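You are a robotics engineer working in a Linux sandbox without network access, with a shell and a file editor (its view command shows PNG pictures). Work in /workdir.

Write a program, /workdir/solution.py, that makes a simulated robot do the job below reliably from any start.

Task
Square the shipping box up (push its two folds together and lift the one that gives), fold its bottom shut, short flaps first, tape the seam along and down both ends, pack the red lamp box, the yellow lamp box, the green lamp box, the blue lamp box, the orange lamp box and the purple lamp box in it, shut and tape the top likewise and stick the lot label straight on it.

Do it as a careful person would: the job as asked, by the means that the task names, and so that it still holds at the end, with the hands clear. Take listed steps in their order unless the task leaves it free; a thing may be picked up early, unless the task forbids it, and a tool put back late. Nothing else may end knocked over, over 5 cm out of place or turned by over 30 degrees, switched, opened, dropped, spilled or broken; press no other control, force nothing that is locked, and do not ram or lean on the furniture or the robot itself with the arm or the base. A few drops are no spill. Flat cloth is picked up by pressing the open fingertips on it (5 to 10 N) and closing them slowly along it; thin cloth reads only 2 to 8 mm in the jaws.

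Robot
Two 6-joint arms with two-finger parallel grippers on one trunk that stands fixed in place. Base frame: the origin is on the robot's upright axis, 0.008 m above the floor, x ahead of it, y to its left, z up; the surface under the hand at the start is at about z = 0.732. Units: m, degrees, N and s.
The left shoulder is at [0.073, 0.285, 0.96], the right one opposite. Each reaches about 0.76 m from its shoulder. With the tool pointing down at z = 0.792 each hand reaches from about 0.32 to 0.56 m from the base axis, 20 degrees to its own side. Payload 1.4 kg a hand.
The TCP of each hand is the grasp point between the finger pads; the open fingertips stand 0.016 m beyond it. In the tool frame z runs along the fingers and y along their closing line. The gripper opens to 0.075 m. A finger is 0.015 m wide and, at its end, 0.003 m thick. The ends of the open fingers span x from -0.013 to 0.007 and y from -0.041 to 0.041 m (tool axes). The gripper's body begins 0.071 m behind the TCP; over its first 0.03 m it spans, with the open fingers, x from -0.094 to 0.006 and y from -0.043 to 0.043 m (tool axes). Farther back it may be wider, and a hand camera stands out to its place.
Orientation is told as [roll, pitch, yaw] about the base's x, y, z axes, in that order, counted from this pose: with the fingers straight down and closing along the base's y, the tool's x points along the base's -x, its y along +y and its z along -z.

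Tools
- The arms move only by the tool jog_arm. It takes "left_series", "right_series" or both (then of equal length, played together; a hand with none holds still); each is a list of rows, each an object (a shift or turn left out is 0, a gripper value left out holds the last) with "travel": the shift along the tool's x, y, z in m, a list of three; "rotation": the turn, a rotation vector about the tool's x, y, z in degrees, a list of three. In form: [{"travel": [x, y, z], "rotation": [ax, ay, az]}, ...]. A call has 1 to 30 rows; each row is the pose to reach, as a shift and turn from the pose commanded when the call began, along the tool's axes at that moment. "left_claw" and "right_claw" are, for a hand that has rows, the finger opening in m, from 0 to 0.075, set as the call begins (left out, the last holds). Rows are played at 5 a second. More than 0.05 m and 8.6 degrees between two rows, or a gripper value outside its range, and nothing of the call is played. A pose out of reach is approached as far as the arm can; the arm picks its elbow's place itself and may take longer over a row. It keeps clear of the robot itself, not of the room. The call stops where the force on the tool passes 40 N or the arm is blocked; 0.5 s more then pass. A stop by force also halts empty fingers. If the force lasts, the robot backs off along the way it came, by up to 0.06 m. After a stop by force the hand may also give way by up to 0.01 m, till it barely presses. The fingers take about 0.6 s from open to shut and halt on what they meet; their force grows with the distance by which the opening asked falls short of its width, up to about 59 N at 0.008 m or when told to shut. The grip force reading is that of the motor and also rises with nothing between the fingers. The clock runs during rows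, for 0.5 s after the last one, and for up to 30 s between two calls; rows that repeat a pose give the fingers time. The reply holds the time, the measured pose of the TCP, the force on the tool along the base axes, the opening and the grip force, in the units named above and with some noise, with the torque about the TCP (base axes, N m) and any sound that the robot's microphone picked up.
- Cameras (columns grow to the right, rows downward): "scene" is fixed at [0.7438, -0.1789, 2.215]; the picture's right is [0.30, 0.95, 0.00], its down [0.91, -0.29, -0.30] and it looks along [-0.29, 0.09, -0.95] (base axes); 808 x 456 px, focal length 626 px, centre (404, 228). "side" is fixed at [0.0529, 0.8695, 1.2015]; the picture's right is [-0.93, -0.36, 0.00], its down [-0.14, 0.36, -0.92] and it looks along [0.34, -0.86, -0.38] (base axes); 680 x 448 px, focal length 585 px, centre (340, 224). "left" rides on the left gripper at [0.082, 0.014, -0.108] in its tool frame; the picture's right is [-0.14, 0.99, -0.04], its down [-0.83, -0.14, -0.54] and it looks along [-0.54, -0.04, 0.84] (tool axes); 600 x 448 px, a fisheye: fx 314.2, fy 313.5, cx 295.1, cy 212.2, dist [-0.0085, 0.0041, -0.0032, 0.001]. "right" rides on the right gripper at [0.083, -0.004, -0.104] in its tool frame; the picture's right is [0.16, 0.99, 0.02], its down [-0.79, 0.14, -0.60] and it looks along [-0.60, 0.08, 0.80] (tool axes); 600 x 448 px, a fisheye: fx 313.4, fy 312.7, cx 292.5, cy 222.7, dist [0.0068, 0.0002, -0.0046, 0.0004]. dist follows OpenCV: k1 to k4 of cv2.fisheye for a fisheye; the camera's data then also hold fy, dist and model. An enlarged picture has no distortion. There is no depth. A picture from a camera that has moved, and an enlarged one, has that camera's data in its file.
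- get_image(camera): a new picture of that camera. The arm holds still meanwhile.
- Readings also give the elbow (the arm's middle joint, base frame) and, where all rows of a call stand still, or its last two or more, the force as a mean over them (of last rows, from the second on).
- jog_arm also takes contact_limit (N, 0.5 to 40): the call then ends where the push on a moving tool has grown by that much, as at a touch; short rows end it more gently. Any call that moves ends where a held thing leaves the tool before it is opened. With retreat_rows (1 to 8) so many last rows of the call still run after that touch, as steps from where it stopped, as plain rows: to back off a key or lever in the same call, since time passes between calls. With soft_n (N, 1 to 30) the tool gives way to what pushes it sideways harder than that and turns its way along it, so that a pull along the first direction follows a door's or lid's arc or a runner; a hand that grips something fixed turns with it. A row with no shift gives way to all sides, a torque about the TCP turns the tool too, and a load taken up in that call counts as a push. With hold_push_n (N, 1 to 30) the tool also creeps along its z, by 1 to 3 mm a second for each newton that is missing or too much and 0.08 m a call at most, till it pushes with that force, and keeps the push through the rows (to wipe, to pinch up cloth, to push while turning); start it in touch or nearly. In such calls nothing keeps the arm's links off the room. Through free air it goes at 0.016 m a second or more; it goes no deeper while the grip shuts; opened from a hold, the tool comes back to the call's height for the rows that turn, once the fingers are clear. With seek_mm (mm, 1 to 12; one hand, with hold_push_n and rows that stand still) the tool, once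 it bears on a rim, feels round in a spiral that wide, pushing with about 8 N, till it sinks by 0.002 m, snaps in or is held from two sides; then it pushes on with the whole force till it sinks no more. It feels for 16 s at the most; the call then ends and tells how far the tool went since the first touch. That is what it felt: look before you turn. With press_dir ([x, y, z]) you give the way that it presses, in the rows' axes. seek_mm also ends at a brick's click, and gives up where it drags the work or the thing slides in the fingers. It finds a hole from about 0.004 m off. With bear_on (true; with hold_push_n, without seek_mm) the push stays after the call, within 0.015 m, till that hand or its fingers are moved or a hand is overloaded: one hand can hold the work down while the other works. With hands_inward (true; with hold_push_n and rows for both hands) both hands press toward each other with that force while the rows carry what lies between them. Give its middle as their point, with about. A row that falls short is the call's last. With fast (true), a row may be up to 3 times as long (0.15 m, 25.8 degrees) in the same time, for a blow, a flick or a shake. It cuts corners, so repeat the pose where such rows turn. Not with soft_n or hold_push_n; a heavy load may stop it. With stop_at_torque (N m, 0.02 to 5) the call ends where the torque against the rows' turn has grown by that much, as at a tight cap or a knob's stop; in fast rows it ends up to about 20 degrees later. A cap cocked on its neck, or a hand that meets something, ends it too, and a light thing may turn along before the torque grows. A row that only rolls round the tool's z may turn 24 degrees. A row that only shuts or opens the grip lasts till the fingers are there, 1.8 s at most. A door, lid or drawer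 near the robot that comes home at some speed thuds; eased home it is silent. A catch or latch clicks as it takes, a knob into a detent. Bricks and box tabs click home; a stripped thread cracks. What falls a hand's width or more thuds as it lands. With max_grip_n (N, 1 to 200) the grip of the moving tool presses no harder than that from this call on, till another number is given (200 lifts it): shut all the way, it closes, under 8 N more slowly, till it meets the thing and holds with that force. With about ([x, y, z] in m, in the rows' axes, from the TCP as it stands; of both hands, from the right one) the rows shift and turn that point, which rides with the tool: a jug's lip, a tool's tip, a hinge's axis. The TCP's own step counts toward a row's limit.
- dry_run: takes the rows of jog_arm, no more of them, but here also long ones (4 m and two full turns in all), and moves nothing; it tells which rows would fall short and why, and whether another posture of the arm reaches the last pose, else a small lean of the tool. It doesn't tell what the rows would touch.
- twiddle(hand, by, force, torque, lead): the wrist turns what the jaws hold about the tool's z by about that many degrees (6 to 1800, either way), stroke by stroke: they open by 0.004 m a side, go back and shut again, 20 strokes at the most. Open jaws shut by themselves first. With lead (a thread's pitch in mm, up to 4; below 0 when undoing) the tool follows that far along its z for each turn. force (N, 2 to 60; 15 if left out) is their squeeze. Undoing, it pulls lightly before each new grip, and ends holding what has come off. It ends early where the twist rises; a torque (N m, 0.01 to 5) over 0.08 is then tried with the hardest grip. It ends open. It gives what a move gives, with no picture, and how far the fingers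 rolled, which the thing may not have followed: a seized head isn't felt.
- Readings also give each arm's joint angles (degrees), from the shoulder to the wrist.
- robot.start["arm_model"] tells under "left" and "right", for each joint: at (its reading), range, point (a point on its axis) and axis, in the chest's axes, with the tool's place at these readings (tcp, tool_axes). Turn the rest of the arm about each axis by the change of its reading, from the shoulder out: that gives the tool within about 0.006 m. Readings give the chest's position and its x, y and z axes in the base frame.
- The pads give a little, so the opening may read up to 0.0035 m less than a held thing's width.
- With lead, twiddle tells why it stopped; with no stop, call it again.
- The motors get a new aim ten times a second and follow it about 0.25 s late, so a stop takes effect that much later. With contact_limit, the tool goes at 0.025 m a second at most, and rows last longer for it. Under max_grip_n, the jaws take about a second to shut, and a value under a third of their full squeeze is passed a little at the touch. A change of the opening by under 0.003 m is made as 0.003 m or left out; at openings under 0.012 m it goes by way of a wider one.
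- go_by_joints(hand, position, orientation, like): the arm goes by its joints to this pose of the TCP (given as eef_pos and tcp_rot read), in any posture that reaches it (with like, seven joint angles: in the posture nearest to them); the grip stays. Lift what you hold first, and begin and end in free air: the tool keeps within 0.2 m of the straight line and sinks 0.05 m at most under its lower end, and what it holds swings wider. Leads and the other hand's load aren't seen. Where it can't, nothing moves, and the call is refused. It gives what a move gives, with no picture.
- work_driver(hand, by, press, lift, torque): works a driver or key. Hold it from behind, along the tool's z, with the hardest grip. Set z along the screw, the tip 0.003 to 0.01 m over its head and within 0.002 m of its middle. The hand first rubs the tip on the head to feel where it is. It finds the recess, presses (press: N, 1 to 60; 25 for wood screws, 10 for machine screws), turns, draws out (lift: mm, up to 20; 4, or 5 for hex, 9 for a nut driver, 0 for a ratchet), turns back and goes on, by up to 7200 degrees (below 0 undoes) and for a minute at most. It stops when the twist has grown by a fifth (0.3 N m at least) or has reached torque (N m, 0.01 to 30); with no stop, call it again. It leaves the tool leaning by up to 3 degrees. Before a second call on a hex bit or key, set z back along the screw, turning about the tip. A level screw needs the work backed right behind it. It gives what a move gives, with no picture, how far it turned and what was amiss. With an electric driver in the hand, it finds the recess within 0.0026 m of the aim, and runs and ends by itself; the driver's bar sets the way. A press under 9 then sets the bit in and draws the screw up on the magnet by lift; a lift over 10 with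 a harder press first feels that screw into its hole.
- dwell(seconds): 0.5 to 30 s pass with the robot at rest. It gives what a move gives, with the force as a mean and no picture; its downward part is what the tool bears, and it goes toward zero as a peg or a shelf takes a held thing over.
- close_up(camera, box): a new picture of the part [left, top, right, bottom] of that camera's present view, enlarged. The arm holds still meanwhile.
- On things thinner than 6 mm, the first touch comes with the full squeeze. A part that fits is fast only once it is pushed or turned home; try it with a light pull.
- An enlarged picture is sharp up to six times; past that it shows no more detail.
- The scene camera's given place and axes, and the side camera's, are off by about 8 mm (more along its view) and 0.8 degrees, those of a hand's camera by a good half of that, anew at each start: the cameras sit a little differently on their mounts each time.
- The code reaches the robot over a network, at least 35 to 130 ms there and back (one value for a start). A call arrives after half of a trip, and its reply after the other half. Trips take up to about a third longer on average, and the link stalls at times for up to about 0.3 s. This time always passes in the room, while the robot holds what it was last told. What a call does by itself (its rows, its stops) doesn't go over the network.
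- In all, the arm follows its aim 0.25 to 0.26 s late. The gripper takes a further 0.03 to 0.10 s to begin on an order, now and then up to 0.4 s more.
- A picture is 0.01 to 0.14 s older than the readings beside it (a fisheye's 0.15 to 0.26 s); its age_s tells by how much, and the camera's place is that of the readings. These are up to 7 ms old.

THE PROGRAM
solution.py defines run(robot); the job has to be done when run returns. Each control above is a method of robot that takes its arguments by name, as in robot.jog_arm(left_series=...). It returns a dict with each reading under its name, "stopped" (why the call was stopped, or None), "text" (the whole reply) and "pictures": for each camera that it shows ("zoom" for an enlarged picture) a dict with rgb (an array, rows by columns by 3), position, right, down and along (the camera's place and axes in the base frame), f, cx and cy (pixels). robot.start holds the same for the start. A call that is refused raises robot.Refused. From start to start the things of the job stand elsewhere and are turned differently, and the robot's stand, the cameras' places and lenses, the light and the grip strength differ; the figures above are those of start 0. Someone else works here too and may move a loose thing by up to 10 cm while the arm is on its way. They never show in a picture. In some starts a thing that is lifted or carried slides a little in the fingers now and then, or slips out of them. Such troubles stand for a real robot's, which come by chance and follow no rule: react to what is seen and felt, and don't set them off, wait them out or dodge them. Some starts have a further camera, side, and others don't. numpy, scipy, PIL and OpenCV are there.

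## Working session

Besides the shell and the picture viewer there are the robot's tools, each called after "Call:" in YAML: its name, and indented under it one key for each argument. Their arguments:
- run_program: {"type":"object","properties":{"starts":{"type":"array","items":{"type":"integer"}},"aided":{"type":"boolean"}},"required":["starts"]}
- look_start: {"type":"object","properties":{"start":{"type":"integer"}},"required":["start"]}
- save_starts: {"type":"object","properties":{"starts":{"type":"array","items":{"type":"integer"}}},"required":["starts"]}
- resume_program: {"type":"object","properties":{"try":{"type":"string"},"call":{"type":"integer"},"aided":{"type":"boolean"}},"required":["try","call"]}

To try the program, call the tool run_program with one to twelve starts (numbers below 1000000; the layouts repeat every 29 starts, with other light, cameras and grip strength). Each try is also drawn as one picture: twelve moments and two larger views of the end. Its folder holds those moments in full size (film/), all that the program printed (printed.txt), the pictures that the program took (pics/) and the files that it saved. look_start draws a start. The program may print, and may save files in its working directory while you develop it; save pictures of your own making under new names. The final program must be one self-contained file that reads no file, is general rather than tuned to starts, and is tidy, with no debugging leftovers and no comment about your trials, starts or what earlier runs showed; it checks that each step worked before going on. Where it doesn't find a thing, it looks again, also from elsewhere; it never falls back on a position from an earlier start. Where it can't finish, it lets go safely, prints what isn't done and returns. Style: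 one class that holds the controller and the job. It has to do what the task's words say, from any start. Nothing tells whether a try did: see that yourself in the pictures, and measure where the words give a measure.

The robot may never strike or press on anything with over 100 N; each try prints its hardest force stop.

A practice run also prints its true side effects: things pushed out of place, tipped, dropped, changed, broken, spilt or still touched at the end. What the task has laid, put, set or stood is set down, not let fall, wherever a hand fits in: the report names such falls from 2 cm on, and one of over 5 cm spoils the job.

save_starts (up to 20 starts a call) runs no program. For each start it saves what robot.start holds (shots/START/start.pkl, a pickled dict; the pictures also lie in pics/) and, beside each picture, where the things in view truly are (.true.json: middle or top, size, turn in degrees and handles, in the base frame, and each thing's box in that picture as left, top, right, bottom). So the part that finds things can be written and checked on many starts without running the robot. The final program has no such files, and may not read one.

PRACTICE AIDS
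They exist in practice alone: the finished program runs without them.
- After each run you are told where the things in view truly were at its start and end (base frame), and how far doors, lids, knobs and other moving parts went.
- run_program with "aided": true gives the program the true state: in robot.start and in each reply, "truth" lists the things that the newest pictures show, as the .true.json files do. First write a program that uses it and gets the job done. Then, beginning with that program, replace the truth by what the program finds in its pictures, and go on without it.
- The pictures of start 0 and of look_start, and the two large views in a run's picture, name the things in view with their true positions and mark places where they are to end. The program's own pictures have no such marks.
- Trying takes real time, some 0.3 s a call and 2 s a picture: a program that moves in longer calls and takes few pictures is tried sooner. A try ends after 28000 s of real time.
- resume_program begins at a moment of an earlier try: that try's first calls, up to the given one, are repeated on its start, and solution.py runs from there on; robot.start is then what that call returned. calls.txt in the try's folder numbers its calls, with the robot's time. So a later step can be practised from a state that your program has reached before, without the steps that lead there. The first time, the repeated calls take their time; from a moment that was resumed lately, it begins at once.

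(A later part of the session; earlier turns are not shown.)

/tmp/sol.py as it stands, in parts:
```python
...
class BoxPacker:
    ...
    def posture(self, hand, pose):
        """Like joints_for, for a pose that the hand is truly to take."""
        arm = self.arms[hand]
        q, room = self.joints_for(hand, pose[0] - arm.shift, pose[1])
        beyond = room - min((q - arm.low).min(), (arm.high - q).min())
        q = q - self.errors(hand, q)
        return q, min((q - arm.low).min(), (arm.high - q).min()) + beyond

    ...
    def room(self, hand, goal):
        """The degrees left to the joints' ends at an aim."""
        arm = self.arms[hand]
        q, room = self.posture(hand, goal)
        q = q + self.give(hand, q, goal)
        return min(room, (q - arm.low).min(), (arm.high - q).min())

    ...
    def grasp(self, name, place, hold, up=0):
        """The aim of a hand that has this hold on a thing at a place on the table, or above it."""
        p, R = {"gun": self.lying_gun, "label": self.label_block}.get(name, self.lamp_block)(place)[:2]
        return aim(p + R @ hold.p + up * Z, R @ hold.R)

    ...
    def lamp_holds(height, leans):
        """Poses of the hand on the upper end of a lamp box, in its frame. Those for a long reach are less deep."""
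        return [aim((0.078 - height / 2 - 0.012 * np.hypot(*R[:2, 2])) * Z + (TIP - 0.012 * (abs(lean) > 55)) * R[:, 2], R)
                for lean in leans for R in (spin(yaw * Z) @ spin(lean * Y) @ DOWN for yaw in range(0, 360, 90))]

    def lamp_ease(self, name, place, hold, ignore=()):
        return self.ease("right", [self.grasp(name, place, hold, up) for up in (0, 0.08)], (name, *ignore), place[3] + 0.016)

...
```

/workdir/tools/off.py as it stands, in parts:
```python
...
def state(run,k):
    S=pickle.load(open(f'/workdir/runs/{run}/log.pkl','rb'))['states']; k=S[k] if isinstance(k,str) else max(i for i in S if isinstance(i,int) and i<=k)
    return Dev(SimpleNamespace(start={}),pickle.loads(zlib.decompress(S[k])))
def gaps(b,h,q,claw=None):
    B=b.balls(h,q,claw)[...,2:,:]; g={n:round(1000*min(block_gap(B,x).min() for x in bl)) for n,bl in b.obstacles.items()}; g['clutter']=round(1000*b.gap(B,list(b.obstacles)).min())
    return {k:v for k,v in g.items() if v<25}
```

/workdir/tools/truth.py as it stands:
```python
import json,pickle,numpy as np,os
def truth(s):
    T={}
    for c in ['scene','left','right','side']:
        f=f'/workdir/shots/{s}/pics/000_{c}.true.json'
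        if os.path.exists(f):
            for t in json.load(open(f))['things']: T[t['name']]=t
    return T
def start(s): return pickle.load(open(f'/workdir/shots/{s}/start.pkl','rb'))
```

View /workdir/runs/139_start197/film.png

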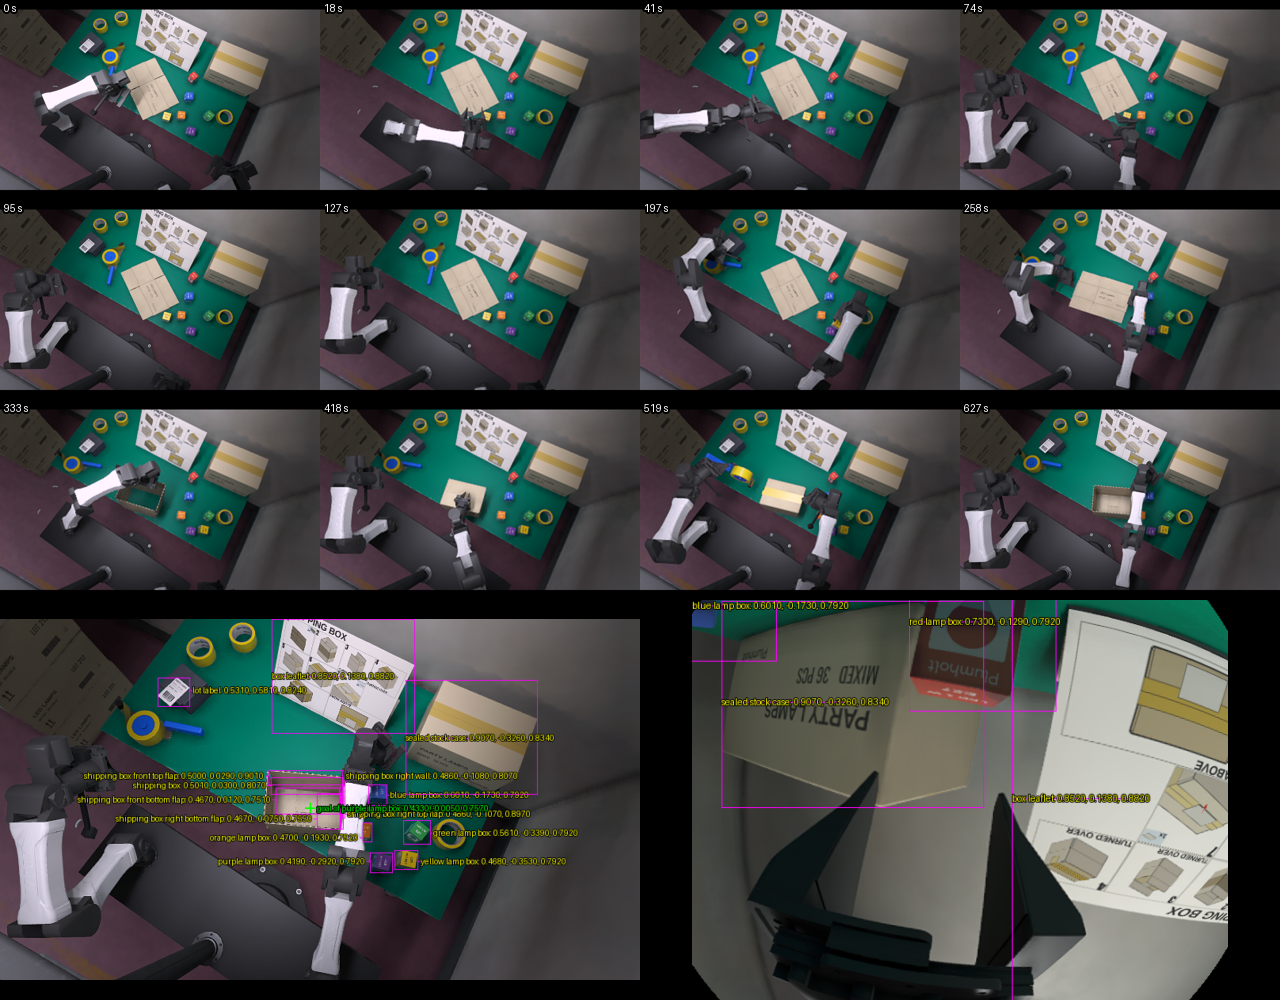

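```bash
cd /workdir && cat src/10_kin.py src/20_motion.py
```

```text
    # ------------------------------------------------------------------ the arms' geometry

    def read_arm(self, hand):
        """Link lengths and joint ranges from the robot's own model of an arm."""
        model = self.robot.start["arm_model"][hand]
        chest = np.array(self.robot.start["chest position"])
        points, axes = np.array(model["point"])[JOINTS] + chest, unit(np.array(model["axis"])[JOINTS])
        tool = np.array(model["tool_axes"]).T
        wrist = points[5] + axes[5] * ((points[4] - points[5]) @ axes[5])
        links = np.diff([*points[1:4], wrist], axis=0)
        low, high = np.array(model["range"], float)[JOINTS].T
        low[2] = BENT_ELBOW
        return SimpleNamespace(
            base=vec(*points[0, :2], points[1, 2]), shoulder=np.linalg.norm((points[1] - points[0])[:2]),
            links=np.linalg.norm(np.cross(links, axes[1]), axis=1),
            wrist=tool.T @ (wrist - chest - model["tcp"]) - TIP * Z, low=low + 1.5, high=high - 1.5,
            sign=np.sign([axes[0, 2], 1, 1, 1, axes[4] @ np.cross(axes[1], links[2]), axes[5] @ tool[:, 2]]),
            zero=np.zeros(6), offsets=np.zeros(6), shift=ZERO, claw=OPEN, load=None)

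    def chain(self, hand, q):
        """Joint points, joint axes, tip and tool axes at the joint angles q (one posture or many)."""
        arm = self.arms[hand]
        g = np.moveaxis(arm.zero + arm.sign * q, -1, 0)[..., None]
        out, across = mix(g[0], X, Y), mix(g[0], Y, -X)
        points = [arm.base + 0 * out, arm.base + arm.shoulder * out]
        for length, pitch in zip(arm.links, np.cumsum(g[1:4], axis=0)):
            along = mix(pitch, out, -Z)
            points.append(points[-1] + length * along)
        fifth = np.cross(across, along)
        z = mix(g[4], along, np.cross(fifth, along))
        x = mix(g[5], fifth, np.cross(z, fifth))
        R = np.stack([x, np.cross(z, x), z], -1)
        axes = np.stack([Z + 0 * out, across, across, across, fifth, z], -2) * arm.sign[:, None]
        return np.stack(points + points[-1:], -2), axes, points[-1] - R @ arm.wrist, R

    def joints_for(self, hand, p, R):
        """The joint angles at which a pose is read, and the room left to the joints' ends."""
        arm = self.arms[hand]
        wrist = p + R @ arm.wrist - arm.base
        azimuth = heading(wrist)
        out, across, z = mix(azimuth, X, Y), mix(azimuth, Y, -X), R[:, 2]
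        along = unit(z - across * (z @ across))
        fifth = np.cross(across, along)
        upper, fore, last = arm.links
        reach = wrist - last * along - arm.shoulder * out
        span = np.linalg.norm(reach)
        rise = heading((reach @ out, reach[2]))
        first, second = (np.degrees(np.arccos(np.clip((a * a + span * span - b * b) / (2 * a * span), -1, 1)))
                         for a, b in ((upper, fore), (fore, upper)))
        pitches = np.diff([0, -rise - first, second - rise, heading((along @ out, -along[2]))])
        g = vec(azimuth, *pitches, angle_about(along, z, fifth), angle_about(fifth, R[:, 0], z))
        middle = (arm.low + arm.high) / 2
        q = middle + wrap(arm.sign * (g - arm.zero) - middle)
        return q, min((q - arm.low).min(), (arm.high - q).min()) + 500 * min(0, upper + fore - span)

    def errors(self, hand, q):
        """How far the joints truly stand from their readings: by their zero errors and by sagging."""
        arm = self.arms[hand]
        pitches = np.cumsum((arm.zero + arm.sign * q)[..., 1:4], -1)
        return arm.offsets + np.cos(np.radians(pitches)) @ SAG

    def posture(self, hand, pose):
        """Like joints_for, for a pose that the hand is truly to take."""
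        arm = self.arms[hand]
        q, room = self.joints_for(hand, pose[0] - arm.shift, pose[1])
        beyond = room - min((q - arm.low).min(), (arm.high - q).min())
        q = q - self.errors(hand, q)
        return q, min((q - arm.low).min(), (arm.high - q).min()) + beyond

    def pose_at(self, hand, q):
        """Where the hand truly is when its joints read q."""
        arm = self.arms[hand]
        p, R = self.chain(hand, q + self.errors(hand, q))[2:]
        return aim(p + arm.shift, R)

    def read_pose(self, hand):
        R = Rotation.from_euler("xyz", self.reply[hand + "_tcp_rot"], degrees=True).as_matrix() @ DOWN
        return self.reply[hand + "_eef_pos"] + TIP * R[:, 2], R

    def joints(self, hand):
        return self.joints_for(hand, *self.read_pose(hand))[0]

    def pose(self, hand):
        return self.pose_at(hand, self.joints(hand))

    def above_aim(self, hand):
        return self.pose(hand).p[2] - self.arms[hand].goal.p[2]

    def opening(self, hand):
        return self.reply[hand + "_gripper_width"]

    def give(self, hand, q, goal):
        """How far the soft joints give under the aim's force and the hand's load."""
        points, axes, p, R = self.chain(hand, q + self.arms[hand].offsets)
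        moments = np.cross(p - points, goal.force) + goal.moment
        load = self.arms[hand].load
        if load:
            moments += np.cross(p + R @ load.centre - points, load.weight * Z)
        return np.degrees((axes * moments).sum(1) / STIFFNESS)

    def command(self, hand, goal):
        """The joint command for an aim. Out of reach, the tool leans to keep its working point in place."""
        arm = self.arms[hand]
        q, _ = self.posture(hand, goal)
        give = self.give(hand, q, goal)
        low, high = np.maximum(arm.low, arm.low - give), np.minimum(arm.high, arm.high - give)
        if (q < low).any() or (q > high).any():
            def miss(trial):
                p, R = self.pose_at(hand, trial)[:2]
                point = arm.load.point if arm.load else ZERO
                return np.r_[1000 * (p - goal.p + (R - goal.R) @ point), 0.25 * unspin(R @ goal.R.T)]
            q = least_squares(miss, np.clip(q, low + 0.1, high - 0.1), bounds=(low, high), max_nfev=25).x
        return np.clip(q + self.give(hand, q, goal), arm.low, arm.high)

    def room(self, hand, goal):
        """The degrees left to the joints' ends at an aim."""
        arm = self.arms[hand]
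        q, room = self.posture(hand, goal)
        q = q + self.give(hand, q, goal)
        return min(room, (q - arm.low).min(), (arm.high - q).min())

    def leaned(self, hand, goal, axis, angles):
        """The aim with the tool turned about an axis by the first of these angles that leaves the joints room."""
        best, most = goal, -np.inf
        for angle in angles:
            trial = goal._replace(R=spin(angle * axis) @ goal.R)
            room = self.room(hand, trial)
            if room > most:
                best, most = trial, room
            if room > 9:
                break
        return best

    def balls(self, hand, q, claw=None, loaded=True):
        """Balls that fill an arm, its hand and what that holds (one posture or many)."""
        arm = self.arms[hand]
        half = (arm.claw if claw is None else claw) / 2
        parts = [rod((-0.044, 0, -0.186), (-0.044, 0, -0.116), 0.031), [(0.088, 0, -0.129, 0.022)],
                 rod((-0.02, 0, -0.141), (0.07, 0, -0.131), 0.008)]
        parts += [rod((x, -0.033, -0.096), (x, 0.033, -0.096), 0.011) for x in (-0.004, -0.044, -0.084)]
        for side in (-1, 1):
            outline = vec((0.003, half + 0.02, -0.082), (0.003, half + 0.0015, -0.002),
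                          (-0.006, half + 0.0015, -0.002), (-0.048, half + 0.008, -0.053),
                          (-0.092, half + 0.012, -0.075), (0.003, half + 0.02, -0.082)) * (1, side, 1)
            parts += [rod(start, end, 0.0025)[1:] for start, end in zip(outline, outline[1:])]
        parts = np.vstack(parts + ([arm.load.balls] if arm.load and loaded else []))
        points, axes, p, R = self.chain(hand, q + arm.offsets)
        shoulder, elbow, forearm, wrist = (points[..., i, :] for i in range(1, 5))
        crook = elbow + 0.074 * mix(43, unit(forearm - elbow), np.cross(unit(forearm - elbow), axes[..., 1, :]))
        motor = wrist + 0.068 * np.cross(unit(wrist - forearm), axes[..., 1, :])
        links = np.concatenate([[shoulder - 0.05 * Z], np.linspace(shoulder, elbow, 7), np.linspace(crook, forearm, 7),
                                np.linspace(wrist, motor, 3)])
        centres = np.concatenate([np.moveaxis(links, 0, -2), p[..., None, :] + parts[:, :3] @ np.swapaxes(R, -1, -2)], -2)
        radii = np.r_[[0.045] * 8, 0.064, [0.039] * 6, [0.028] * 3, parts[:, 3]]
        return np.concatenate([centres + arm.shift, np.broadcast_to(radii, centres.shape[:-1])[..., None]], -1)

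    @staticmethod
    def on_map(field, points):
        cells = np.clip(np.round((points[..., :2] - MAP_CORNER) / MAP_CELL).astype(int), 0, np.array(field.shape) - 1)
        return field[cells[..., 0], cells[..., 1]]

    def gap(self, balls, ignore=()):
        """How far sets of balls keep from the obstacles."""
        gaps = [block_gap(balls, block) for name, blocks in self.obstacles.items() if name not in ignore
                for block in blocks]
        for field, height in self.clutter:
            above = np.maximum(balls[..., 2] - self.table - height, 0)
            gaps.append((np.hypot(self.on_map(field, balls), above) - balls[..., 3]).min(-1))
        return np.min(gaps, 0)

    def clearance(self, hand, q, ignore=(), claw=None, touch=()):
        """How far postures keep from the obstacles, from the arm itself and from the space that the other arm needs.

        The fingers and what they hold may touch the obstacles named in touch.
        """
        balls = self.balls(hand, q, claw)
        apart = np.linalg.norm(balls[..., :8, None, :3] - balls[..., None, 18::2, :3], axis=-1)
        gaps = [self.gap(balls[..., 2:, :], (*ignore, *touch)),
                (apart - balls[..., :8, 3:] - balls[..., None, 18::2, 3]).min((-1, -2))]
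        body = balls[..., balls.reshape(-1, *balls.shape[-2:])[0, :, 3] > 0.005, :]
        gaps += [block_gap(body, block) for name in touch for block in self.obstacles[name]]
        if "arm" not in ignore:
            gaps.append(ball_gap(balls, self.balls(OTHER[hand], self.arms[OTHER[hand]].commanded)) - 0.02)
        return np.min(gaps, 0)

    def ease(self, hand, aims, ignore=(), claw=None, touch=("table",)):
        """How well a hand can take these aims: 1 with room to spare, below 0 where it can't."""
        room = min(self.room(hand, goal) for goal in aims)
        if room < -15:
            return room / 5
        gap = self.clearance(hand, np.array([self.posture(hand, goal)[0] for goal in aims]), ignore, claw, touch).min()
        return min(1, room / 8) / 2 + min(1, gap / 0.015) / 2 + min(0, room / 8, gap / 0.008)

    def ease_of_both(self, steps, ignore):
        return min(self.ease(hand, [aims[hand] for aims in steps], ("arm", *ignore), 0) for hand in HANDS)

    # ------------------------------------------------------------------ moving

    def call(self, tool, **arguments):
        reply = getattr(self.robot, tool)(**arguments)
        if "left_eef_pos" in reply:
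            self.reply = reply
        self.heard += str(reply.get("heard", "")).replace(",", " ").split()
        return reply

    @staticmethod
    def expect(condition, trouble):
        if not condition:
            raise RuntimeError(trouble)

    @staticmethod
    def insist(attempt, trouble, times=3):
        """Repeats an attempt till it gives a result."""
        for _ in range(times):
            result = attempt()
            if result:
                return result
            P("   AGAIN:", trouble)
        raise RuntimeError(trouble)

    def take_measured_as_commanded(self, hand):
        arm, q = self.arms[hand], self.joints(hand)
        arm.goal, arm.in_step = self.pose(hand), False
        arm.commanded = q + self.bears(hand) * self.give(hand, q, arm.goal)

    def play(self, rows, claws=None, jolts=0, pace=1, **options):
        """Plays joint commands, as many for one hand as for the other. After so many stops by force, it still goes on."""
        rows = {hand: np.vstack([self.arms[hand].commanded, q]) for hand, q in rows.items()}
        pieces = 1
        for hand, q in rows.items():
            p, R = self.chain(hand, np.linspace(q[:-1], q[1:], 11))[2:]
            shifts = np.linalg.norm(np.diff(p, axis=0), axis=2)
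            turns = np.degrees(np.linalg.norm(np.diff(R, axis=0), axis=(2, 3))) / np.sqrt(2)
            pieces = np.maximum(pieces, np.ceil(10 / pace * np.maximum(shifts / 0.045, turns / 8).max(0)))
            self.arms[hand].claw = (claws or {}).get(hand, self.arms[hand].claw)
        rows = {hand: np.vstack([q[0], *(np.linspace(a, b, int(n) + 1)[1:] for a, b, n in zip(q, q[1:], pieces))])
                for hand, q in rows.items()}
        count = int(pieces.sum())
        for done in range(0, count, 30):
            arguments = {hand + "_claw": float(claw) for hand, claw in (claws or {}).items()}
            lags = {hand: arm.commanded - self.joints(hand) for hand, arm in self.arms.items()}
            for hand, q in rows.items():
                p, R = self.chain(hand, q[done:done + 31])[2:]
                travels = (p - TIP * R[:, :, 2] - p[0]) @ R[0] + TIP * Z
                arguments[hand + "_series"] = [{"travel": travel.tolist(), "rotation": turn.tolist()}
                                               for travel, turn in zip(travels[1:], unspin(R[0].T @ R[1:]))]
                self.arms[hand].commanded = q[done:done + 31][-1]
            reply = self.call("jog_arm", **arguments, **options)
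            stopped = reply["stopped"]
            if stopped:
                row = min(int(stopped.split()[3]) if stopped.split()[3].isdigit() else 30, count - done)
                self.recover({hand: q[done + max(0, row - 2)] for hand, q in rows.items()}, lags)
                self.check_loads()
                jolts -= "held thing" not in stopped
                self.expect(jolts >= 0, "a move was cut short: " + stopped)
                return self.play({hand: q[done + row:] for hand, q in rows.items()}, claws, jolts, pace, **options)
            self.check_loads()
            if "out of reach" in reply["text"]:
                self.call("dwell", seconds=0.8)
                for hand in rows:
                    self.take_measured_as_commanded(hand)
                raise RuntimeError("a pose was out of reach")

    def recover(self, reached, lags):
        """A stop makes both arms aim at where they then are, so that they sag and cease to press. This takes that into account."""
        self.call("dwell", seconds=0.8)
        for hand, arm in self.arms.items():
            arm.in_step = False
            if hand in reached:
                arm.commanded = reached[hand] - lags[hand]
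                if not self.bears(hand):
                    self.take_measured_as_commanded(hand)
            elif not any(self.fall_in_step(hand) for _ in range(2)):
                self.take_measured_as_commanded(hand)

    def bears(self, hand):
        return bool(self.arms[hand].load) and self.opening(hand) > 0.014

    def check_loads(self):
        for hand, arm in self.arms.items():
            if arm.load and arm.load.weight and not self.bears(hand):
                self.fallen, arm.load = (hand, arm.load.name), None
                raise InterruptedError(f"a thing has slipped out of the {hand} hand")

    def between(self, ways, step, turn, starts=None):
        """Aims at most a step and a turn apart, on straight lines through each hand's aims."""
        last = dict(starts or {hand: self.arms[hand].goal for hand in ways})
        rows = {hand: [] for hand in ways}
        for goals in zip(*ways.values()):
            turns = [unspin(goal.R @ last[hand].R.T) for hand, goal in zip(ways, goals)]
            count = max(max(np.linalg.norm(goal.p - last[hand].p) / step, np.linalg.norm(by) / turn)
                        for hand, goal, by in zip(ways, goals, turns))
            for hand, goal, by in zip(ways, goals, turns):
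                start, last[hand] = last[hand], goal
                for share in np.linspace(0, 1, max(1, int(np.ceil(count - 1e-6))) + 1)[1:]:
                    blend = Aim(*(a + share * (b - a) for a, b in zip(start, goal)))
                    rows[hand].append(blend._replace(R=spin(share * by) @ start.R))
        return rows

    def move(self, ways, step=0.015, turn=6, claws=None):
        """Moves one hand or both on straight lines through lists of aims."""
        rows = self.between(ways, step, turn)
        self.play({hand: [self.command(hand, row) for row in rows[hand]] for hand in ways}, claws, 2)
        for hand, way in ways.items():
            self.arms[hand].goal = way[-1]

    def move_both(self, steps, step=0.01, turn=4):
        self.move({hand: [aims[hand] for aims in steps] for hand in HANDS}, step, turn)

    def grip(self, hand, claw, force=200):
        goal = self.arms[hand].goal
        self.play({hand: [self.command(hand, goal)] * 3}, {hand: claw}, max_grip_n=force)
        self.arms[hand].goal = goal

    def route(self, hand, start, end, margin=0.02):
        """Postures that lead clear of everything from start to end."""
        arm = self.arms[hand]
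        ends = np.array([start, end])
        tips, slack = self.pose_at(hand, ends).p, self.clearance(hand, ends) - 0.002
        ahead = min(0.08, 0.8 * self.outreach(hand, ends).min())

        def free(a, b):
            q = np.linspace(a, b, int(np.abs(b - a).max() / 3) + 3)
            away = np.linalg.norm(self.pose_at(hand, q).p[:, None] - tips, axis=2)
            needed = np.minimum(margin, (slack + 0.15 * away).min(1))
            return self.outreach(hand, q).min() >= ahead and (self.clearance(hand, q) >= needed).all()

        if free(start, end):
            return [end]
        for lift in (0.05, 0.1, 0.16):
            raised = [self.command(hand, shifted(self.pose_at(hand, q), (tips[:, 2].max() + lift - tip[2]) * Z))
                      for q, tip in zip(ends, tips)]
            if free(start, raised[0]) and free(*raised) and free(raised[1], end):
                return [*raised, end]
        for spread in (15, 30, 45):
            vias = start + self.random.random((300, 1)) * (end - start) + self.random.normal(0, spread, (300, 6))
            vias = np.clip(vias, arm.low + 3, arm.high - 3)
            vias = vias[(self.clearance(hand, vias) > margin) & (self.outreach(hand, vias) > 0.09)]
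            from_start, to_end = [], []
            for via in sorted(vias, key=lambda q: np.linalg.norm((ends - q) * (1, 1, 1, 1, 1, 0.3), axis=1).sum())[:40]:
                leaves, arrives = free(start, via), free(via, end)
                if leaves and arrives:
                    return [via, end]
                from_start += [via] * int(leaves)
                to_end += [via] * int(arrives)
            for first, second in itertools.product(from_start[:5], to_end[:5]):
                if free(first, second):
                    return [first, second, end]
        if margin > 0.005:
            return self.route(hand, start, end, margin / 2)
        raise RuntimeError(f"the {hand} arm finds no clear way")

    def outreach(self, hand, q):
        """How far the wrist lies ahead of the arm's upright axis. Near that axis, a pose doesn't tell the posture."""
        points, axes = self.chain(hand, q)[:2]
        return ((points[..., 4, :] - self.arms[hand].base) * np.cross(axes[..., 1, :], Z)).sum(-1)

    def travel(self, hand, goal, claw=None):
        """Takes a hand through free air to an aim, slowly if it bears something."""
        arm = self.arms[hand]
        self.fall_in_step(hand)
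        arm.claw = arm.claw if claw is None else claw
        end = self.command(hand, goal)
        sag = self.give(hand, end, goal)
        way = self.route(hand, self.joints(hand), end - sag)
        way = [np.clip(q + self.give(hand, q, goal), arm.low, arm.high) for q in way[:-1]] + [end]
        self.play({hand: way}, None if claw is None else {hand: claw}, pace=0.4 if self.bears(hand) else 1)
        arm.goal = goal
        self.fall_in_step(hand)

    def fall_in_step(self, hand):
        """Rows count from the pose last commanded: after a stop, this makes that pose known again. It tells whether it did."""
        arm = self.arms[hand]
        if not arm.in_step:
            q = np.clip(arm.commanded, arm.low, arm.high)
            p, R = self.chain(hand, q)[2:]
            with suppress(self.robot.Refused):
                reply = self.call("go_by_joints", hand=hand, position=(p - TIP * R[:, 2]).tolist(),
                                  orientation=Rotation.from_matrix(R @ DOWN).as_euler("xyz", degrees=True).tolist(),
                                  like=np.insert(q, 2, 0).tolist())
                arm.commanded, arm.in_step = q, not reply["stopped"]
        return arm.in_step

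    def stand_back(self, hand, points=None):
        """Folds an arm away to where it hides the least of the table, or of these points, from the scene camera."""
        if points is None:
            points = self.patch(vec(0.5, 0, self.table), 0.22, 0.55, 0.055).reshape(-1, 3)
        eye = self.camera_pose("scene")[0]
        rays = unit(np.asarray(points) - eye)
        q = np.array([(SIDE[hand] * swing, lift, bend, nod, 90, 0) for swing in range(-30, 121, 15)
                      for lift, bend, nod in ((-25, 110, 75), (-40, 112, 72), (-55, 108, 78))], float)
        q = q[self.clearance(hand, q) > 0.025]
        balls = self.balls(hand, q)
        misses = np.linalg.norm(np.cross(balls[:, :, None, :3] - eye, rays), axis=-1) - balls[:, :, 3:]
        hidden = (misses.min(1) < 0.02).mean(1)
        far = np.abs(q - self.joints(hand)).max(1)
        near = self.pose_at(hand, q).p[:, 1] * SIDE[hand] < 0.25
        self.travel(hand, self.pose_at(hand, q[np.argmin(hidden + 0.05 * near + far / 5000)]))
```

```bash
cd /workdir && cat src/50_gun.py; cat tools/off.py | head -70
```

```text
    # ------------------------------------------------------------------ taking things up and setting them down

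    def choose(self, score, bounds, rounds=15, crowd=8):
        """The numbers within these bounds that score best."""
        return differential_evolution(lambda numbers: -score(numbers), bounds, strategy="randtobest1bin", maxiter=rounds, tol=1e-3,
                                      popsize=crowd, seed=self.random, polish=False).x

    def lower_hand(self, name, hand, goal, claw, tilts):
        """Lowers the open fingers round a thing, tilted away from what stands close. It tells how far they stay above the aim."""
        def tilted(tilt, up=0):
            R = goal.R @ spin(tilt * X)
            return aim(goal.p + 0.025 * (R - goal.R)[:, 2] + up * Z, R)

        tilt = max(tilts, key=lambda tilt: self.ease(hand, [tilted(tilt, up) for up in (0, 0.025, 0.05)], [name], claw) - abs(tilt) / 100)
        self.move({hand: [tilted(tilt, up) for up in (0.07, 0)]})
        deeper = np.clip(self.above_aim(hand) - 0.003, 0, 0.012)
        if deeper > 0.004:
            self.move({hand: [tilted(tilt, -deeper)]})
        short = self.pose(hand).p[2] - goal.p[2]
        P("   tilt", tilt, round(short, 4)) if tilt else 0
        if tilt and short < BLOCKED:
            self.grip(hand, claw - 0.016)
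            self.move({hand: [shifted(goal, self.arms[hand].goal.p - tilted(tilt).p)]})
        return short

    def take(self, name, hand, best_hold, width, play, force, tilts=(0,)):
        """Tries to take a thing up, after a last look from close by. It tells the hold: the hand's pose in the thing's frame."""
        claw = width + play
        place = self.approach(name, lambda place: {hand: self.grasp(name, place, best_hold(), 0.08)}, claw, True)
        hold = best_hold()
        short = self.lower_hand(name, hand, self.grasp(name, place, hold), claw, tilts)
        if short < BLOCKED:
            self.obstacles.pop("bump", None)
            self.grip(hand, 0, force)
            if abs(self.opening(hand) - width) < 0.007:
                hold = shifted(hold, max(0, short - 0.004) * hold.R @ self.pose(hand).R[2])
                self.bear(name, hand, hold)
                if name == "gun":
                    self.learn_seat()
                self.move({hand: [self.grasp(name, place, hold, 0.04)]})
                return hold
            self.grip(hand, claw)
        else:
            balls = self.balls(hand, self.joints(hand))[2:]
            *centre, radius = balls[np.argmin(self.gap(balls[:, None], (name, "table", "bump")))]
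            self.obstacles["bump"] = [Block(centre - radius * Z, np.eye(3), np.full(3, 0.006))]
        self.move({hand: [self.grasp(name, place, hold, 0.08)]})
        return None

    def grasp(self, name, place, hold, up=0):
        """The aim of a hand that has this hold on a thing at a place on the table, or above it."""
        p, R = {"gun": self.lying_gun, "label": self.label_block}.get(name, self.lamp_block)(place)[:2]
        return aim(p + R @ hold.p + up * Z, R @ hold.R)

    def bear(self, name, hand, hold):
        """From now on the thing moves with the hand, and so do its centre of weight and its working point."""
        weight, points = (GUN_WEIGHT, vec(GUN_CENTRE, ROLLER)) if name == "gun" else (LAMP_WEIGHT, vec(ZERO, ZERO))
        p, R = self.grasp(name, self.places[name], hold)[:2]
        balls = wire(self.obstacles.pop(name))
        balls[:, :3] = (balls[:, :3] - p) @ R
        centre, point = (points - hold.p) @ hold.R
        self.arms[hand].load = SimpleNamespace(name=name, weight=weight, centre=centre, point=point, balls=balls,
                                               hold=hold, first_hold=hold)

    @staticmethod
    def slid(faces, slide):
        """Points of the held gun after a shift and a turn about the finger pads."""
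        return [(face + TIP * Z) @ spin(slide[3:]).T - TIP * Z + slide[:3] for face in faces]

    def seat(self, view, spreads):
        """How far the left hand's camera sees the gun slid in the fingers."""
        load, (p, R, _, _) = self.arms["left"].load, self.pose_at("left", view.q)
        likeness = cv2.morphologyEx(self.only_hue(view, "blue"), cv2.MORPH_CLOSE, np.ones((9, 9)))
        slide, met = self.fit([view], [likeness], lambda slide: [p + face @ R.T for face in self.slid(load.faces, slide)],
                              load.slide, spreads, (48, 24, 12, 5))
        P("   seat", slide, round(met, 2)) if spreads[0] < .01 else 0
        return slide if met > 0.4 else load.slide

    def learn_seat(self):
        """Notes how the hand's camera sees the gun sit in the fingers that have just taken it."""
        load, view = self.arms["left"].load, self.look("left")
        load.faces, load.slide = self.gun_faces(-load.hold.p @ load.hold.R, load.hold.R.T), np.zeros(6)
        for _ in range(3):
            load.faces = self.slid(load.faces, self.seat(view, (0.01, 0.005, 0.01, 3, 5, 3)))

    def present_hold(self):
        """The hold on the gun, which may have slid in the fingers."""
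        load = self.arms["left"].load
        load.slide = self.seat(self.look("left"), (0.003, 0.0005, 0.0003, 0.5, 5, 1.5)) * (1, 0, 1, 0, 1, 0)
        R = load.first_hold.R @ spin(-load.slide[3:])
        load.hold = aim(load.first_hold.p - R @ self.slid([ZERO], load.slide)[0], R)
        load.centre, load.point = (vec(GUN_CENTRE, ROLLER) - load.hold.p) @ R
        return load.hold

    def release(self, hand, claw):
        """Ceases to press on a thing that has been lowered onto something, and lets go of it."""
        arm = self.arms[hand]
        P("   miss", self.above_aim(hand))
        arm.load, arm.goal = None, shifted(arm.goal, max(0, self.above_aim(hand) - 0.003) * Z)
        self.move({hand: [arm.goal]})
        self.grip(hand, claw)

    def set_down(self, hand, place, claw):
        """Lowers what a hand bears till it stands at a place on the table, and lets go."""
        load = self.arms[hand].load
        hold = load.first_hold
        self.travel(hand, self.grasp(load.name, place, hold, 0.045))
        if load.name == "gun":
            hold = max(self.present_hold(), hold, key=lambda hold: min(0.6, self.gun_ease(place, hold)))
        self.move({hand: [self.grasp(load.name, place, hold, up) for up in (0.012, 0.008, 0.004, -0.001)]}, 0.01)
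        self.note(load.name, place)
        self.release(hand, claw)
        self.move({hand: [self.grasp(load.name, place, hold, 0.08)]})

    @staticmethod
    def gun_holds(for_taping):
        """Poses of the hand on the handle, in the gun's frame. For taping, its camera is on the roller's side."""
        leans, y = ((27, 22, 30, 17, 12), -Y) if for_taping else ((27, 20, 35, 12, 44), Y)
        axes = [spin(-lean * Y) @ frame(-Z, y) for lean in leans]
        return [aim(vec(-0.0265, 0, -0.004) + TIP * R[:, 2], R) for R in axes]

    def gun_ease(self, place, hold):
        return self.ease("left", [self.grasp("gun", place, hold, up) for up in (0, 0.08)], ("gun", "arm"), 0.05)

    def take_gun(self, hold):
        return self.take("gun", "left", lambda: hold, 0.021, 0.029, 200, (0, 8, -8, 15, -15))

    def shifting(self, place):
        """The best hold for taking the gun to a place, and its ease."""
        return max(((hold, min(self.gun_ease(end, hold) for end in (self.places["gun"], place)))
                    for hold in self.gun_holds(False) + self.gun_holds(True)), key=lambda choice: choice[1])

    def shift_gun(self, place):
        self.insist(lambda: self.take_gun(self.shifting(place)[0]), "the hand gets no hold of the tape gun")
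        self.set_down("left", place, 0.05)

    def parking_place(self, needed=None):
        """A place beside the work where the gun can be taken with the hold needed, or for taping if that can be had."""
        def place_of(numbers):
            radius, azimuth, turn = numbers
            return vec(*(self.arms["left"].base + radius * mix(azimuth, X, Y))[:2], azimuth + turn)

        def score(numbers):
            place = place_of(numbers)
            p, R = self.lying_gun(place)
            balls = wire(self.gun_blocks(p, R) + self.gun_blocks(p + 0.03 * Z, R))
            footing = self.on_map(self.inland, p + vec(ZERO, HUB, ROLLER) @ R.T) - (0.01, 0.06, 0.02)
            free = min(1, footing.min() / 0.01, self.gap(balls, ("gun", "table")) / 0.01 - 1,
                       block_gap(balls, *self.obstacles["label"]) / 0.035 - 0.4,
                       *(block_gap(balls, wall) / 0.02 - 1.5 for wall in self.obstacles.get("box", ())))
            edge = balls[:, 1].min()
            aside = 4 * min(0.55, edge - lamps) + 15 * min(0, edge - 0.23) * (not needed)
            aside -= 0.3 * np.linalg.norm(place[:2] - self.places["gun"][:2])
            if free < 0:
                return free + aside - 40
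            laying = max(self.gun_ease(place, hold) for hold in holds)
            taping = [self.gun_ease(place, hold) for hold in (self.gun_holds(True)[2], needed) if hold]
            return 0.5 * free + aside + 1.5 * (laying + sum(taping[1:])) + 0.4 * max(taping[0], -1)

        lamps = max(self.places[name][1] for name in HUES)
        holds = self.gun_holds(False) + self.gun_holds(True)[::3]
        eases = [self.gun_ease(self.places["gun"], hold) for hold in holds]
        holds = [hold for hold, ease in zip(holds, eases) if ease > max(eases) - 0.2]
        turns = [(-107, -62), (62, 107)] + [(-40, 40)] * (not needed)
        return place_of(max((self.choose(score, [(0.3, 0.6), azimuths, turn], 12, 8)
                             for azimuths in ((-15, 20), (20, 55)) for turn in turns), key=score))

    def lay_gun_ready(self, hold):
        """Shifts the gun if it is hard to take with this hold where it lies, and easier elsewhere."""
        present = self.gun_ease(self.places["gun"], hold)
        if present < 0.8:
            place = self.parking_place(hold)
            P("   repark", present, self.shifting(place)[1], self.gun_ease(place, hold))
            if min(self.shifting(place)[1], self.gun_ease(place, hold)) > present + 0.1:
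                self.shift_gun(place)

    def put_gun_back(self):
        """Lays the gun where it was found. If the box stands in the way, that is slid aside."""
        spot = self.gun_blocks(*self.lying_gun(self.home))
        if min(block_gap(wire(spot), block) for block in self.obstacles["box"]) < 0.04:
            self.obstacles["spot"] = spot
            aside = self.packing_place()
            del self.obstacles["spot"]
            self.slide_box(aside)
        self.shift_gun(self.home)
        self.stand_back("left")
        miss = self.locate("gun", "left") - self.home
        P("   gun home", miss)
        self.expect(np.linalg.norm(miss[:2]) < 0.03 and abs(wrap(miss[2])) < 15, "the tape gun doesn't lie in its place")

"""offline access: from off import *; b,views=replay(run[,key])"""
import sys,os,glob,types; sys.path[:0]=['/workdir/tools']; import build,dev
os.makedirs('/tmp/dry',exist_ok=True); os.chdir('/tmp/dry')
_src=build.source()+open('/workdir/tools/harness.py').read(); open('/tmp/sol.py','w').write(_src); exec(compile(_src,'/tmp/sol.py','exec'))
def replay(run,key='end'):
    d,n,st=dev.getstate(run,key); b=Dev(SimpleNamespace(start={}),pickle.loads(zlib.decompress(st)))
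    if not hasattr(b,"card"): b.card=dict.fromkeys(b.lenses,b.colours["card"])
    V=_unpack(pickle.load(open(d+'/log.pkl','rb'))['views'])
    F=sorted([f for f in glob.glob(d+'/pics/*.png') if '/000_' not in f],key=lambda f:int(f.split('/')[-1].split('_')[0]))[-len(V):]
    for v,f in zip(V,F):
        v.watched=getattr(v,'watched',v.camera); v.rgb=cv2.imread(f)[...,::-1].copy()
        if not hasattr(v,'postures'): c=Dev(SimpleNamespace(start={}),pickle.loads(zlib.decompress(dev.getstate(run,v.n)[2]))); v.postures=[(h,c.joints(h),.075) for h in HANDS]
    return b,V
def draw(b,v,solids,im=None,col=(0,0,255)):
    im=v.rgb[...,::-1].copy() if im is None else im; _,w,n=b.outline(v,solids,3)
    for p in b.project(v,w@np.vstack(solids)): cv2.circle(im,tuple(np.round(p).astype(int).tolist()),1,col,-1)
    return im
def mont(ims,cols,size=None):
    size=size or ims[0].shape[1::-1]; ims=[cv2.resize(i if i.ndim==3 else cv2.cvtColor(np.uint8(127+127*i),cv2.COLOR_GRAY2BGR),size,interpolation=cv2.INTER_AREA) for i in ims]; ims+=[ims[0]*0]*(-len(ims)%cols)
    cv2.imwrite('/workdir/view/a.png',np.vstack([np.hstack(ims[i:i+cols]) for i in range(0,len(ims),cols)]))
import truth as T
def shot(n):
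    """a packer on a saved start whose looks give the start pictures"""
    import dry2
    b=Dev(dry2.Fake(T.start(n))); b.truth=T.truth(n); b.table=min(t['foot_top_z'][0] for t in b.truth.values() if 'foot_top_z' in t)
    return b
def calibrated(run):
    b,V=replay(run); f=f'/tmp/cal_{run}.pkl'
    if not os.path.exists(f): b.flat,m=b.adjust(V[3:],b.flat); pickle.dump(b.state(),open(f,'wb'))
    b=Dev(SimpleNamespace(start={}),pickle.loads(zlib.decompress(pickle.load(open(f,'rb'))))); return b,V
def scene(n):
    """a surveyed packer for a saved start, on the kinematic stand-in"""
    b=shot(n); v=b.look('scene'); b.learn_card_colour(v); f=f'/workdir/shots/{n}/scene.pkl'; t=b.truth
    if not os.path.exists(f):
        i=t['shipping box inside']; pl={'carton':vec(*(vec(*i['top'])+.049*mix(i['yaw']+90,X,Y))[:2],i['yaw'])}; A=[];B=[]
        def pair(p,q,z): 
            if p is not None and np.linalg.norm(p[:2]-q[:2])<.045: A.append(b.project(v,vec(*p[:2],z))); B.append(vec(*q[:2],z))
        pair(b.spot_carton(v,pl['carton'],.06),pl['carton'],b.table+.01)
        l=t['lot label']; pl['label']=vec(*l['centre'][:2],l['yaw'],.075); pair(b.spot_label(v,pl['label'],.06),pl['label'],b.table+.075)
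        for k in HUES:
            l=t.get(k+' lamp box') or T.truth((n+29)%58).get(k+' lamp box') if n<11 or n>28 else t.get(k+' lamp box')
            if l: pl[k]=vec(*l['centre'][:2],l['yaw'],*l['size'][1:]); pair(b.spot_lamp(k,v,pl[k],.05),pl[k],b.table+pl[k][4])
        def r(x): b.camera_errors['scene']=x*(.008,.008,.015,.6,.6,.6); return np.r_[(b.project(v,np.array(B))-A).ravel(),x]
        r(least_squares(r,np.zeros(6),loss='soft_l1').x)
        g=b.spot_gun(v,vec(.46,.33,0),.28)
        if n==12: g=replay('076_start12')[0].places['gun']
        if n==23: c,V=calibrated('075_start23'); g=c.spot_gun(V[1],vec(.46,.33,0),.28)
        if g is None: sh=lambda p:b.gun_faces(*b.lying_gun(p)); g=b.search(v,b.hue_likeness(v,'blue'),sh,vec(.46,.33,0),.28,np.arange(-90,90,3))[0]
        pl['gun']=g; pickle.dump((b.camera_errors['scene'],pl),open(f,'wb'))
    b.camera_errors['scene'],pl=pickle.load(open(f,'rb'))
    for k,p in pl.items(): b.note(k,p)
    b.map_table([v]); b.top_view=b.sample(v.rgb,b.project(v,b.patch(vec(.5,0,b.table),.4,.75,.0038)))[::-1,::-1,::-1].copy()
    for h in HANDS: b.stand_back(h)
    return b
def plot(b,blocks,col=(0,0,255),im=None):
    im=b.top_view if im is None else im
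    for k in blocks: c=corners(k); cv2.polylines(im,[cv2.convexHull(np.int32(np.c_[.75-c[:,1],.9-c[:,0]]/.0038))],True,col)
    return im
def label(im,t): cv2.putText(im,str(t),(3,im.shape[0]-5),0,.42,(255,255,255)); return im
def pretend(b):
    """stand-in that finds things where it believes them to be, and logs the worst room and gap of all moves"""
    b.locate=lambda name,hand,*a,**k:b.places[name]; b.things_moved=lambda:False; b.expect=b.follow_box=b.peek=b.mark=lambda *a,**k:None; b.seat=lambda *a:np.zeros(6); b.roller_miss=lambda:ZERO; b.aligned_strokes=lambda:b.tape_strokes(b.arms['left'].load.hold); b.unroll=lambda w:b.work(w,.006) or 5; b.look=lambda *a:None; b.log=[]; mv=b.move; fo=b.fold; b.short=b.peek; b.fold=lambda *a:fo(*a) or True; ro=b.roll_on_wall; b.roll_on_wall=lambda *a:ro(*a) or True
    def move(ways,*a,**k):
        rows=b.between(ways,.02,8); mv(ways,*a,**k); f=[f for f in traceback.extract_stack() if f.filename=='/tmp/sol.py' and f.name not in('move_both','work','fold','unroll','roll_on_wall')][-1]; who=(__import__('re').findall(r'strokes(\.\w+)',f.line)+[f.name])[0]
        Q={h:np.array([b.posture(h,g)[0] for g in rows[h]]) for h in ways}
        for h in ways:
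            room=min(b.room(h,g) for g in rows[h]); B=b.balls(h,Q[h])[:,2:]
            gaps={n:min(block_gap(B,x).min() for x in bl) for n,bl in b.obstacles.items() if n not in('carton','box','table')}
            gaps['clutter']=b.gap(B,list(b.obstacles)).min(); o=OTHER[h]; C=[b.command(h,g) for g in rows[h]]
            gaps['arm']=min(ball_gap(b.balls(h,q,None,False),b.balls(o,b.command(o,rows[o][i]) if o in ways else b.arms[o].commanded,None,False)) for i,q in enumerate(C))-.02
```

```bash
cd /workdir && sed -n '70,200p' tools/off.py | cut -c1-400; cat > /tmp/e1.py <<'E'
import sys; sys.path[:0]=['/workdir/tools']
from off import *
b=state('139_start197',271)
print(b.places['red'],b.places['box'])
pl=b.places['red']
for h in b.lamp_holds(pl[4],(0, 15, -15, 30, -30, 45, -45, -56, -66)):
    e=b.lamp_ease('red',pl,h); e2=b.lamp_ease('red',pl,h,('box',))
    if e2>-2: 
        g=b.grasp('red',pl,h)
        print(np.round(g.R[:,2],2),np.round(g.R[:,0],2),round(e,2),round(e2,2),round(b.room('right',g),1),gaps(b,'right',b.posture('right',g)[0],.07))
E
./py /tmp/e1.py
```

```text
            gaps['arm']=min(ball_gap(b.balls(h,q,None,False),b.balls(o,b.command(o,rows[o][i]) if o in ways else b.arms[o].commanded,None,False)) for i,q in enumerate(C))-.02
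            gaps['load']=min(ball_gap(b.balls(h,q),b.balls(o,Q[o][i] if o in ways else b.posture(o,b.arms[o].goal)[0])) for i,q in enumerate(Q[h]))
            gaps['table']=block_gap(B,b.obstacles['table'][0]).min()+.012
            n=min(gaps,key=gaps.get); b.log.append((who,h,room,n,gaps[n]))
    b.move=move; b.opening=lambda h:getattr(b,'W',0.021); return b
def issues(b,skip=()):
    o={}
    for who,h,room,n,g in b.log:
        if room<0: k=f'{who}/{h[0]}/room'; o[k]=min(o.get(k,0),round(room))
        if g<.004 and (who,n) not in skip: k=f'{who}/{h[0]}/{n}'; o[k]=min(o.get(k,9),round(g*1000))
    return ' '.join(f'{k}:{v}' for k,v in o.items())
def squared(n,fresh=False):
    """a stand-in packer after the squaring"""
    import dry2
    f=f'/workdir/shots/{n}/squared.pkl'; b=pretend(scene(n))
    if fresh or not os.path.exists(f):
        b.crack_open=lambda p:1; b.spot_carton=lambda v,g,r:g; b.home=b.places['gun']; b.shift_gun(b.parking_place()); b.square_up(); pickle.dump((b.places,b.home),open(f,'wb'))
    pl,b.home=pickle.load(open(f,'rb'))
    for k,p in pl.items(): b.note(k,p)
    b.log=[]; return b
unpack=_unpack
import warnings; warnings.simplefilter('ignore')
def state(run,k):
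    S=pickle.load(open(f'/workdir/runs/{run}/log.pkl','rb'))['states']; k=S[k] if isinstance(k,str) else max(i for i in S if isinstance(i,int) and i<=k)
    return Dev(SimpleNamespace(start={}),pickle.loads(zlib.decompress(S[k])))
def gaps(b,h,q,claw=None):
    B=b.balls(h,q,claw)[...,2:,:]; g={n:round(1000*min(block_gap(B,x).min() for x in bl)) for n,bl in b.obstacles.items()}; g['clutter']=round(1000*b.gap(B,list(b.obstacles)).min())
    return {k:v for k,v in g.items() if v<25}
[ 0.729  -0.1292 73.7293  0.0461  0.085   0.    ] [  0.4335  -0.0097 -62.626   92.3113]
[ 0.88 -0.26 -0.41] [-0.39  0.11 -0.91] 0.6 1.0 25.2 {'red': 9, 'table': 21, 'box': 3}
```

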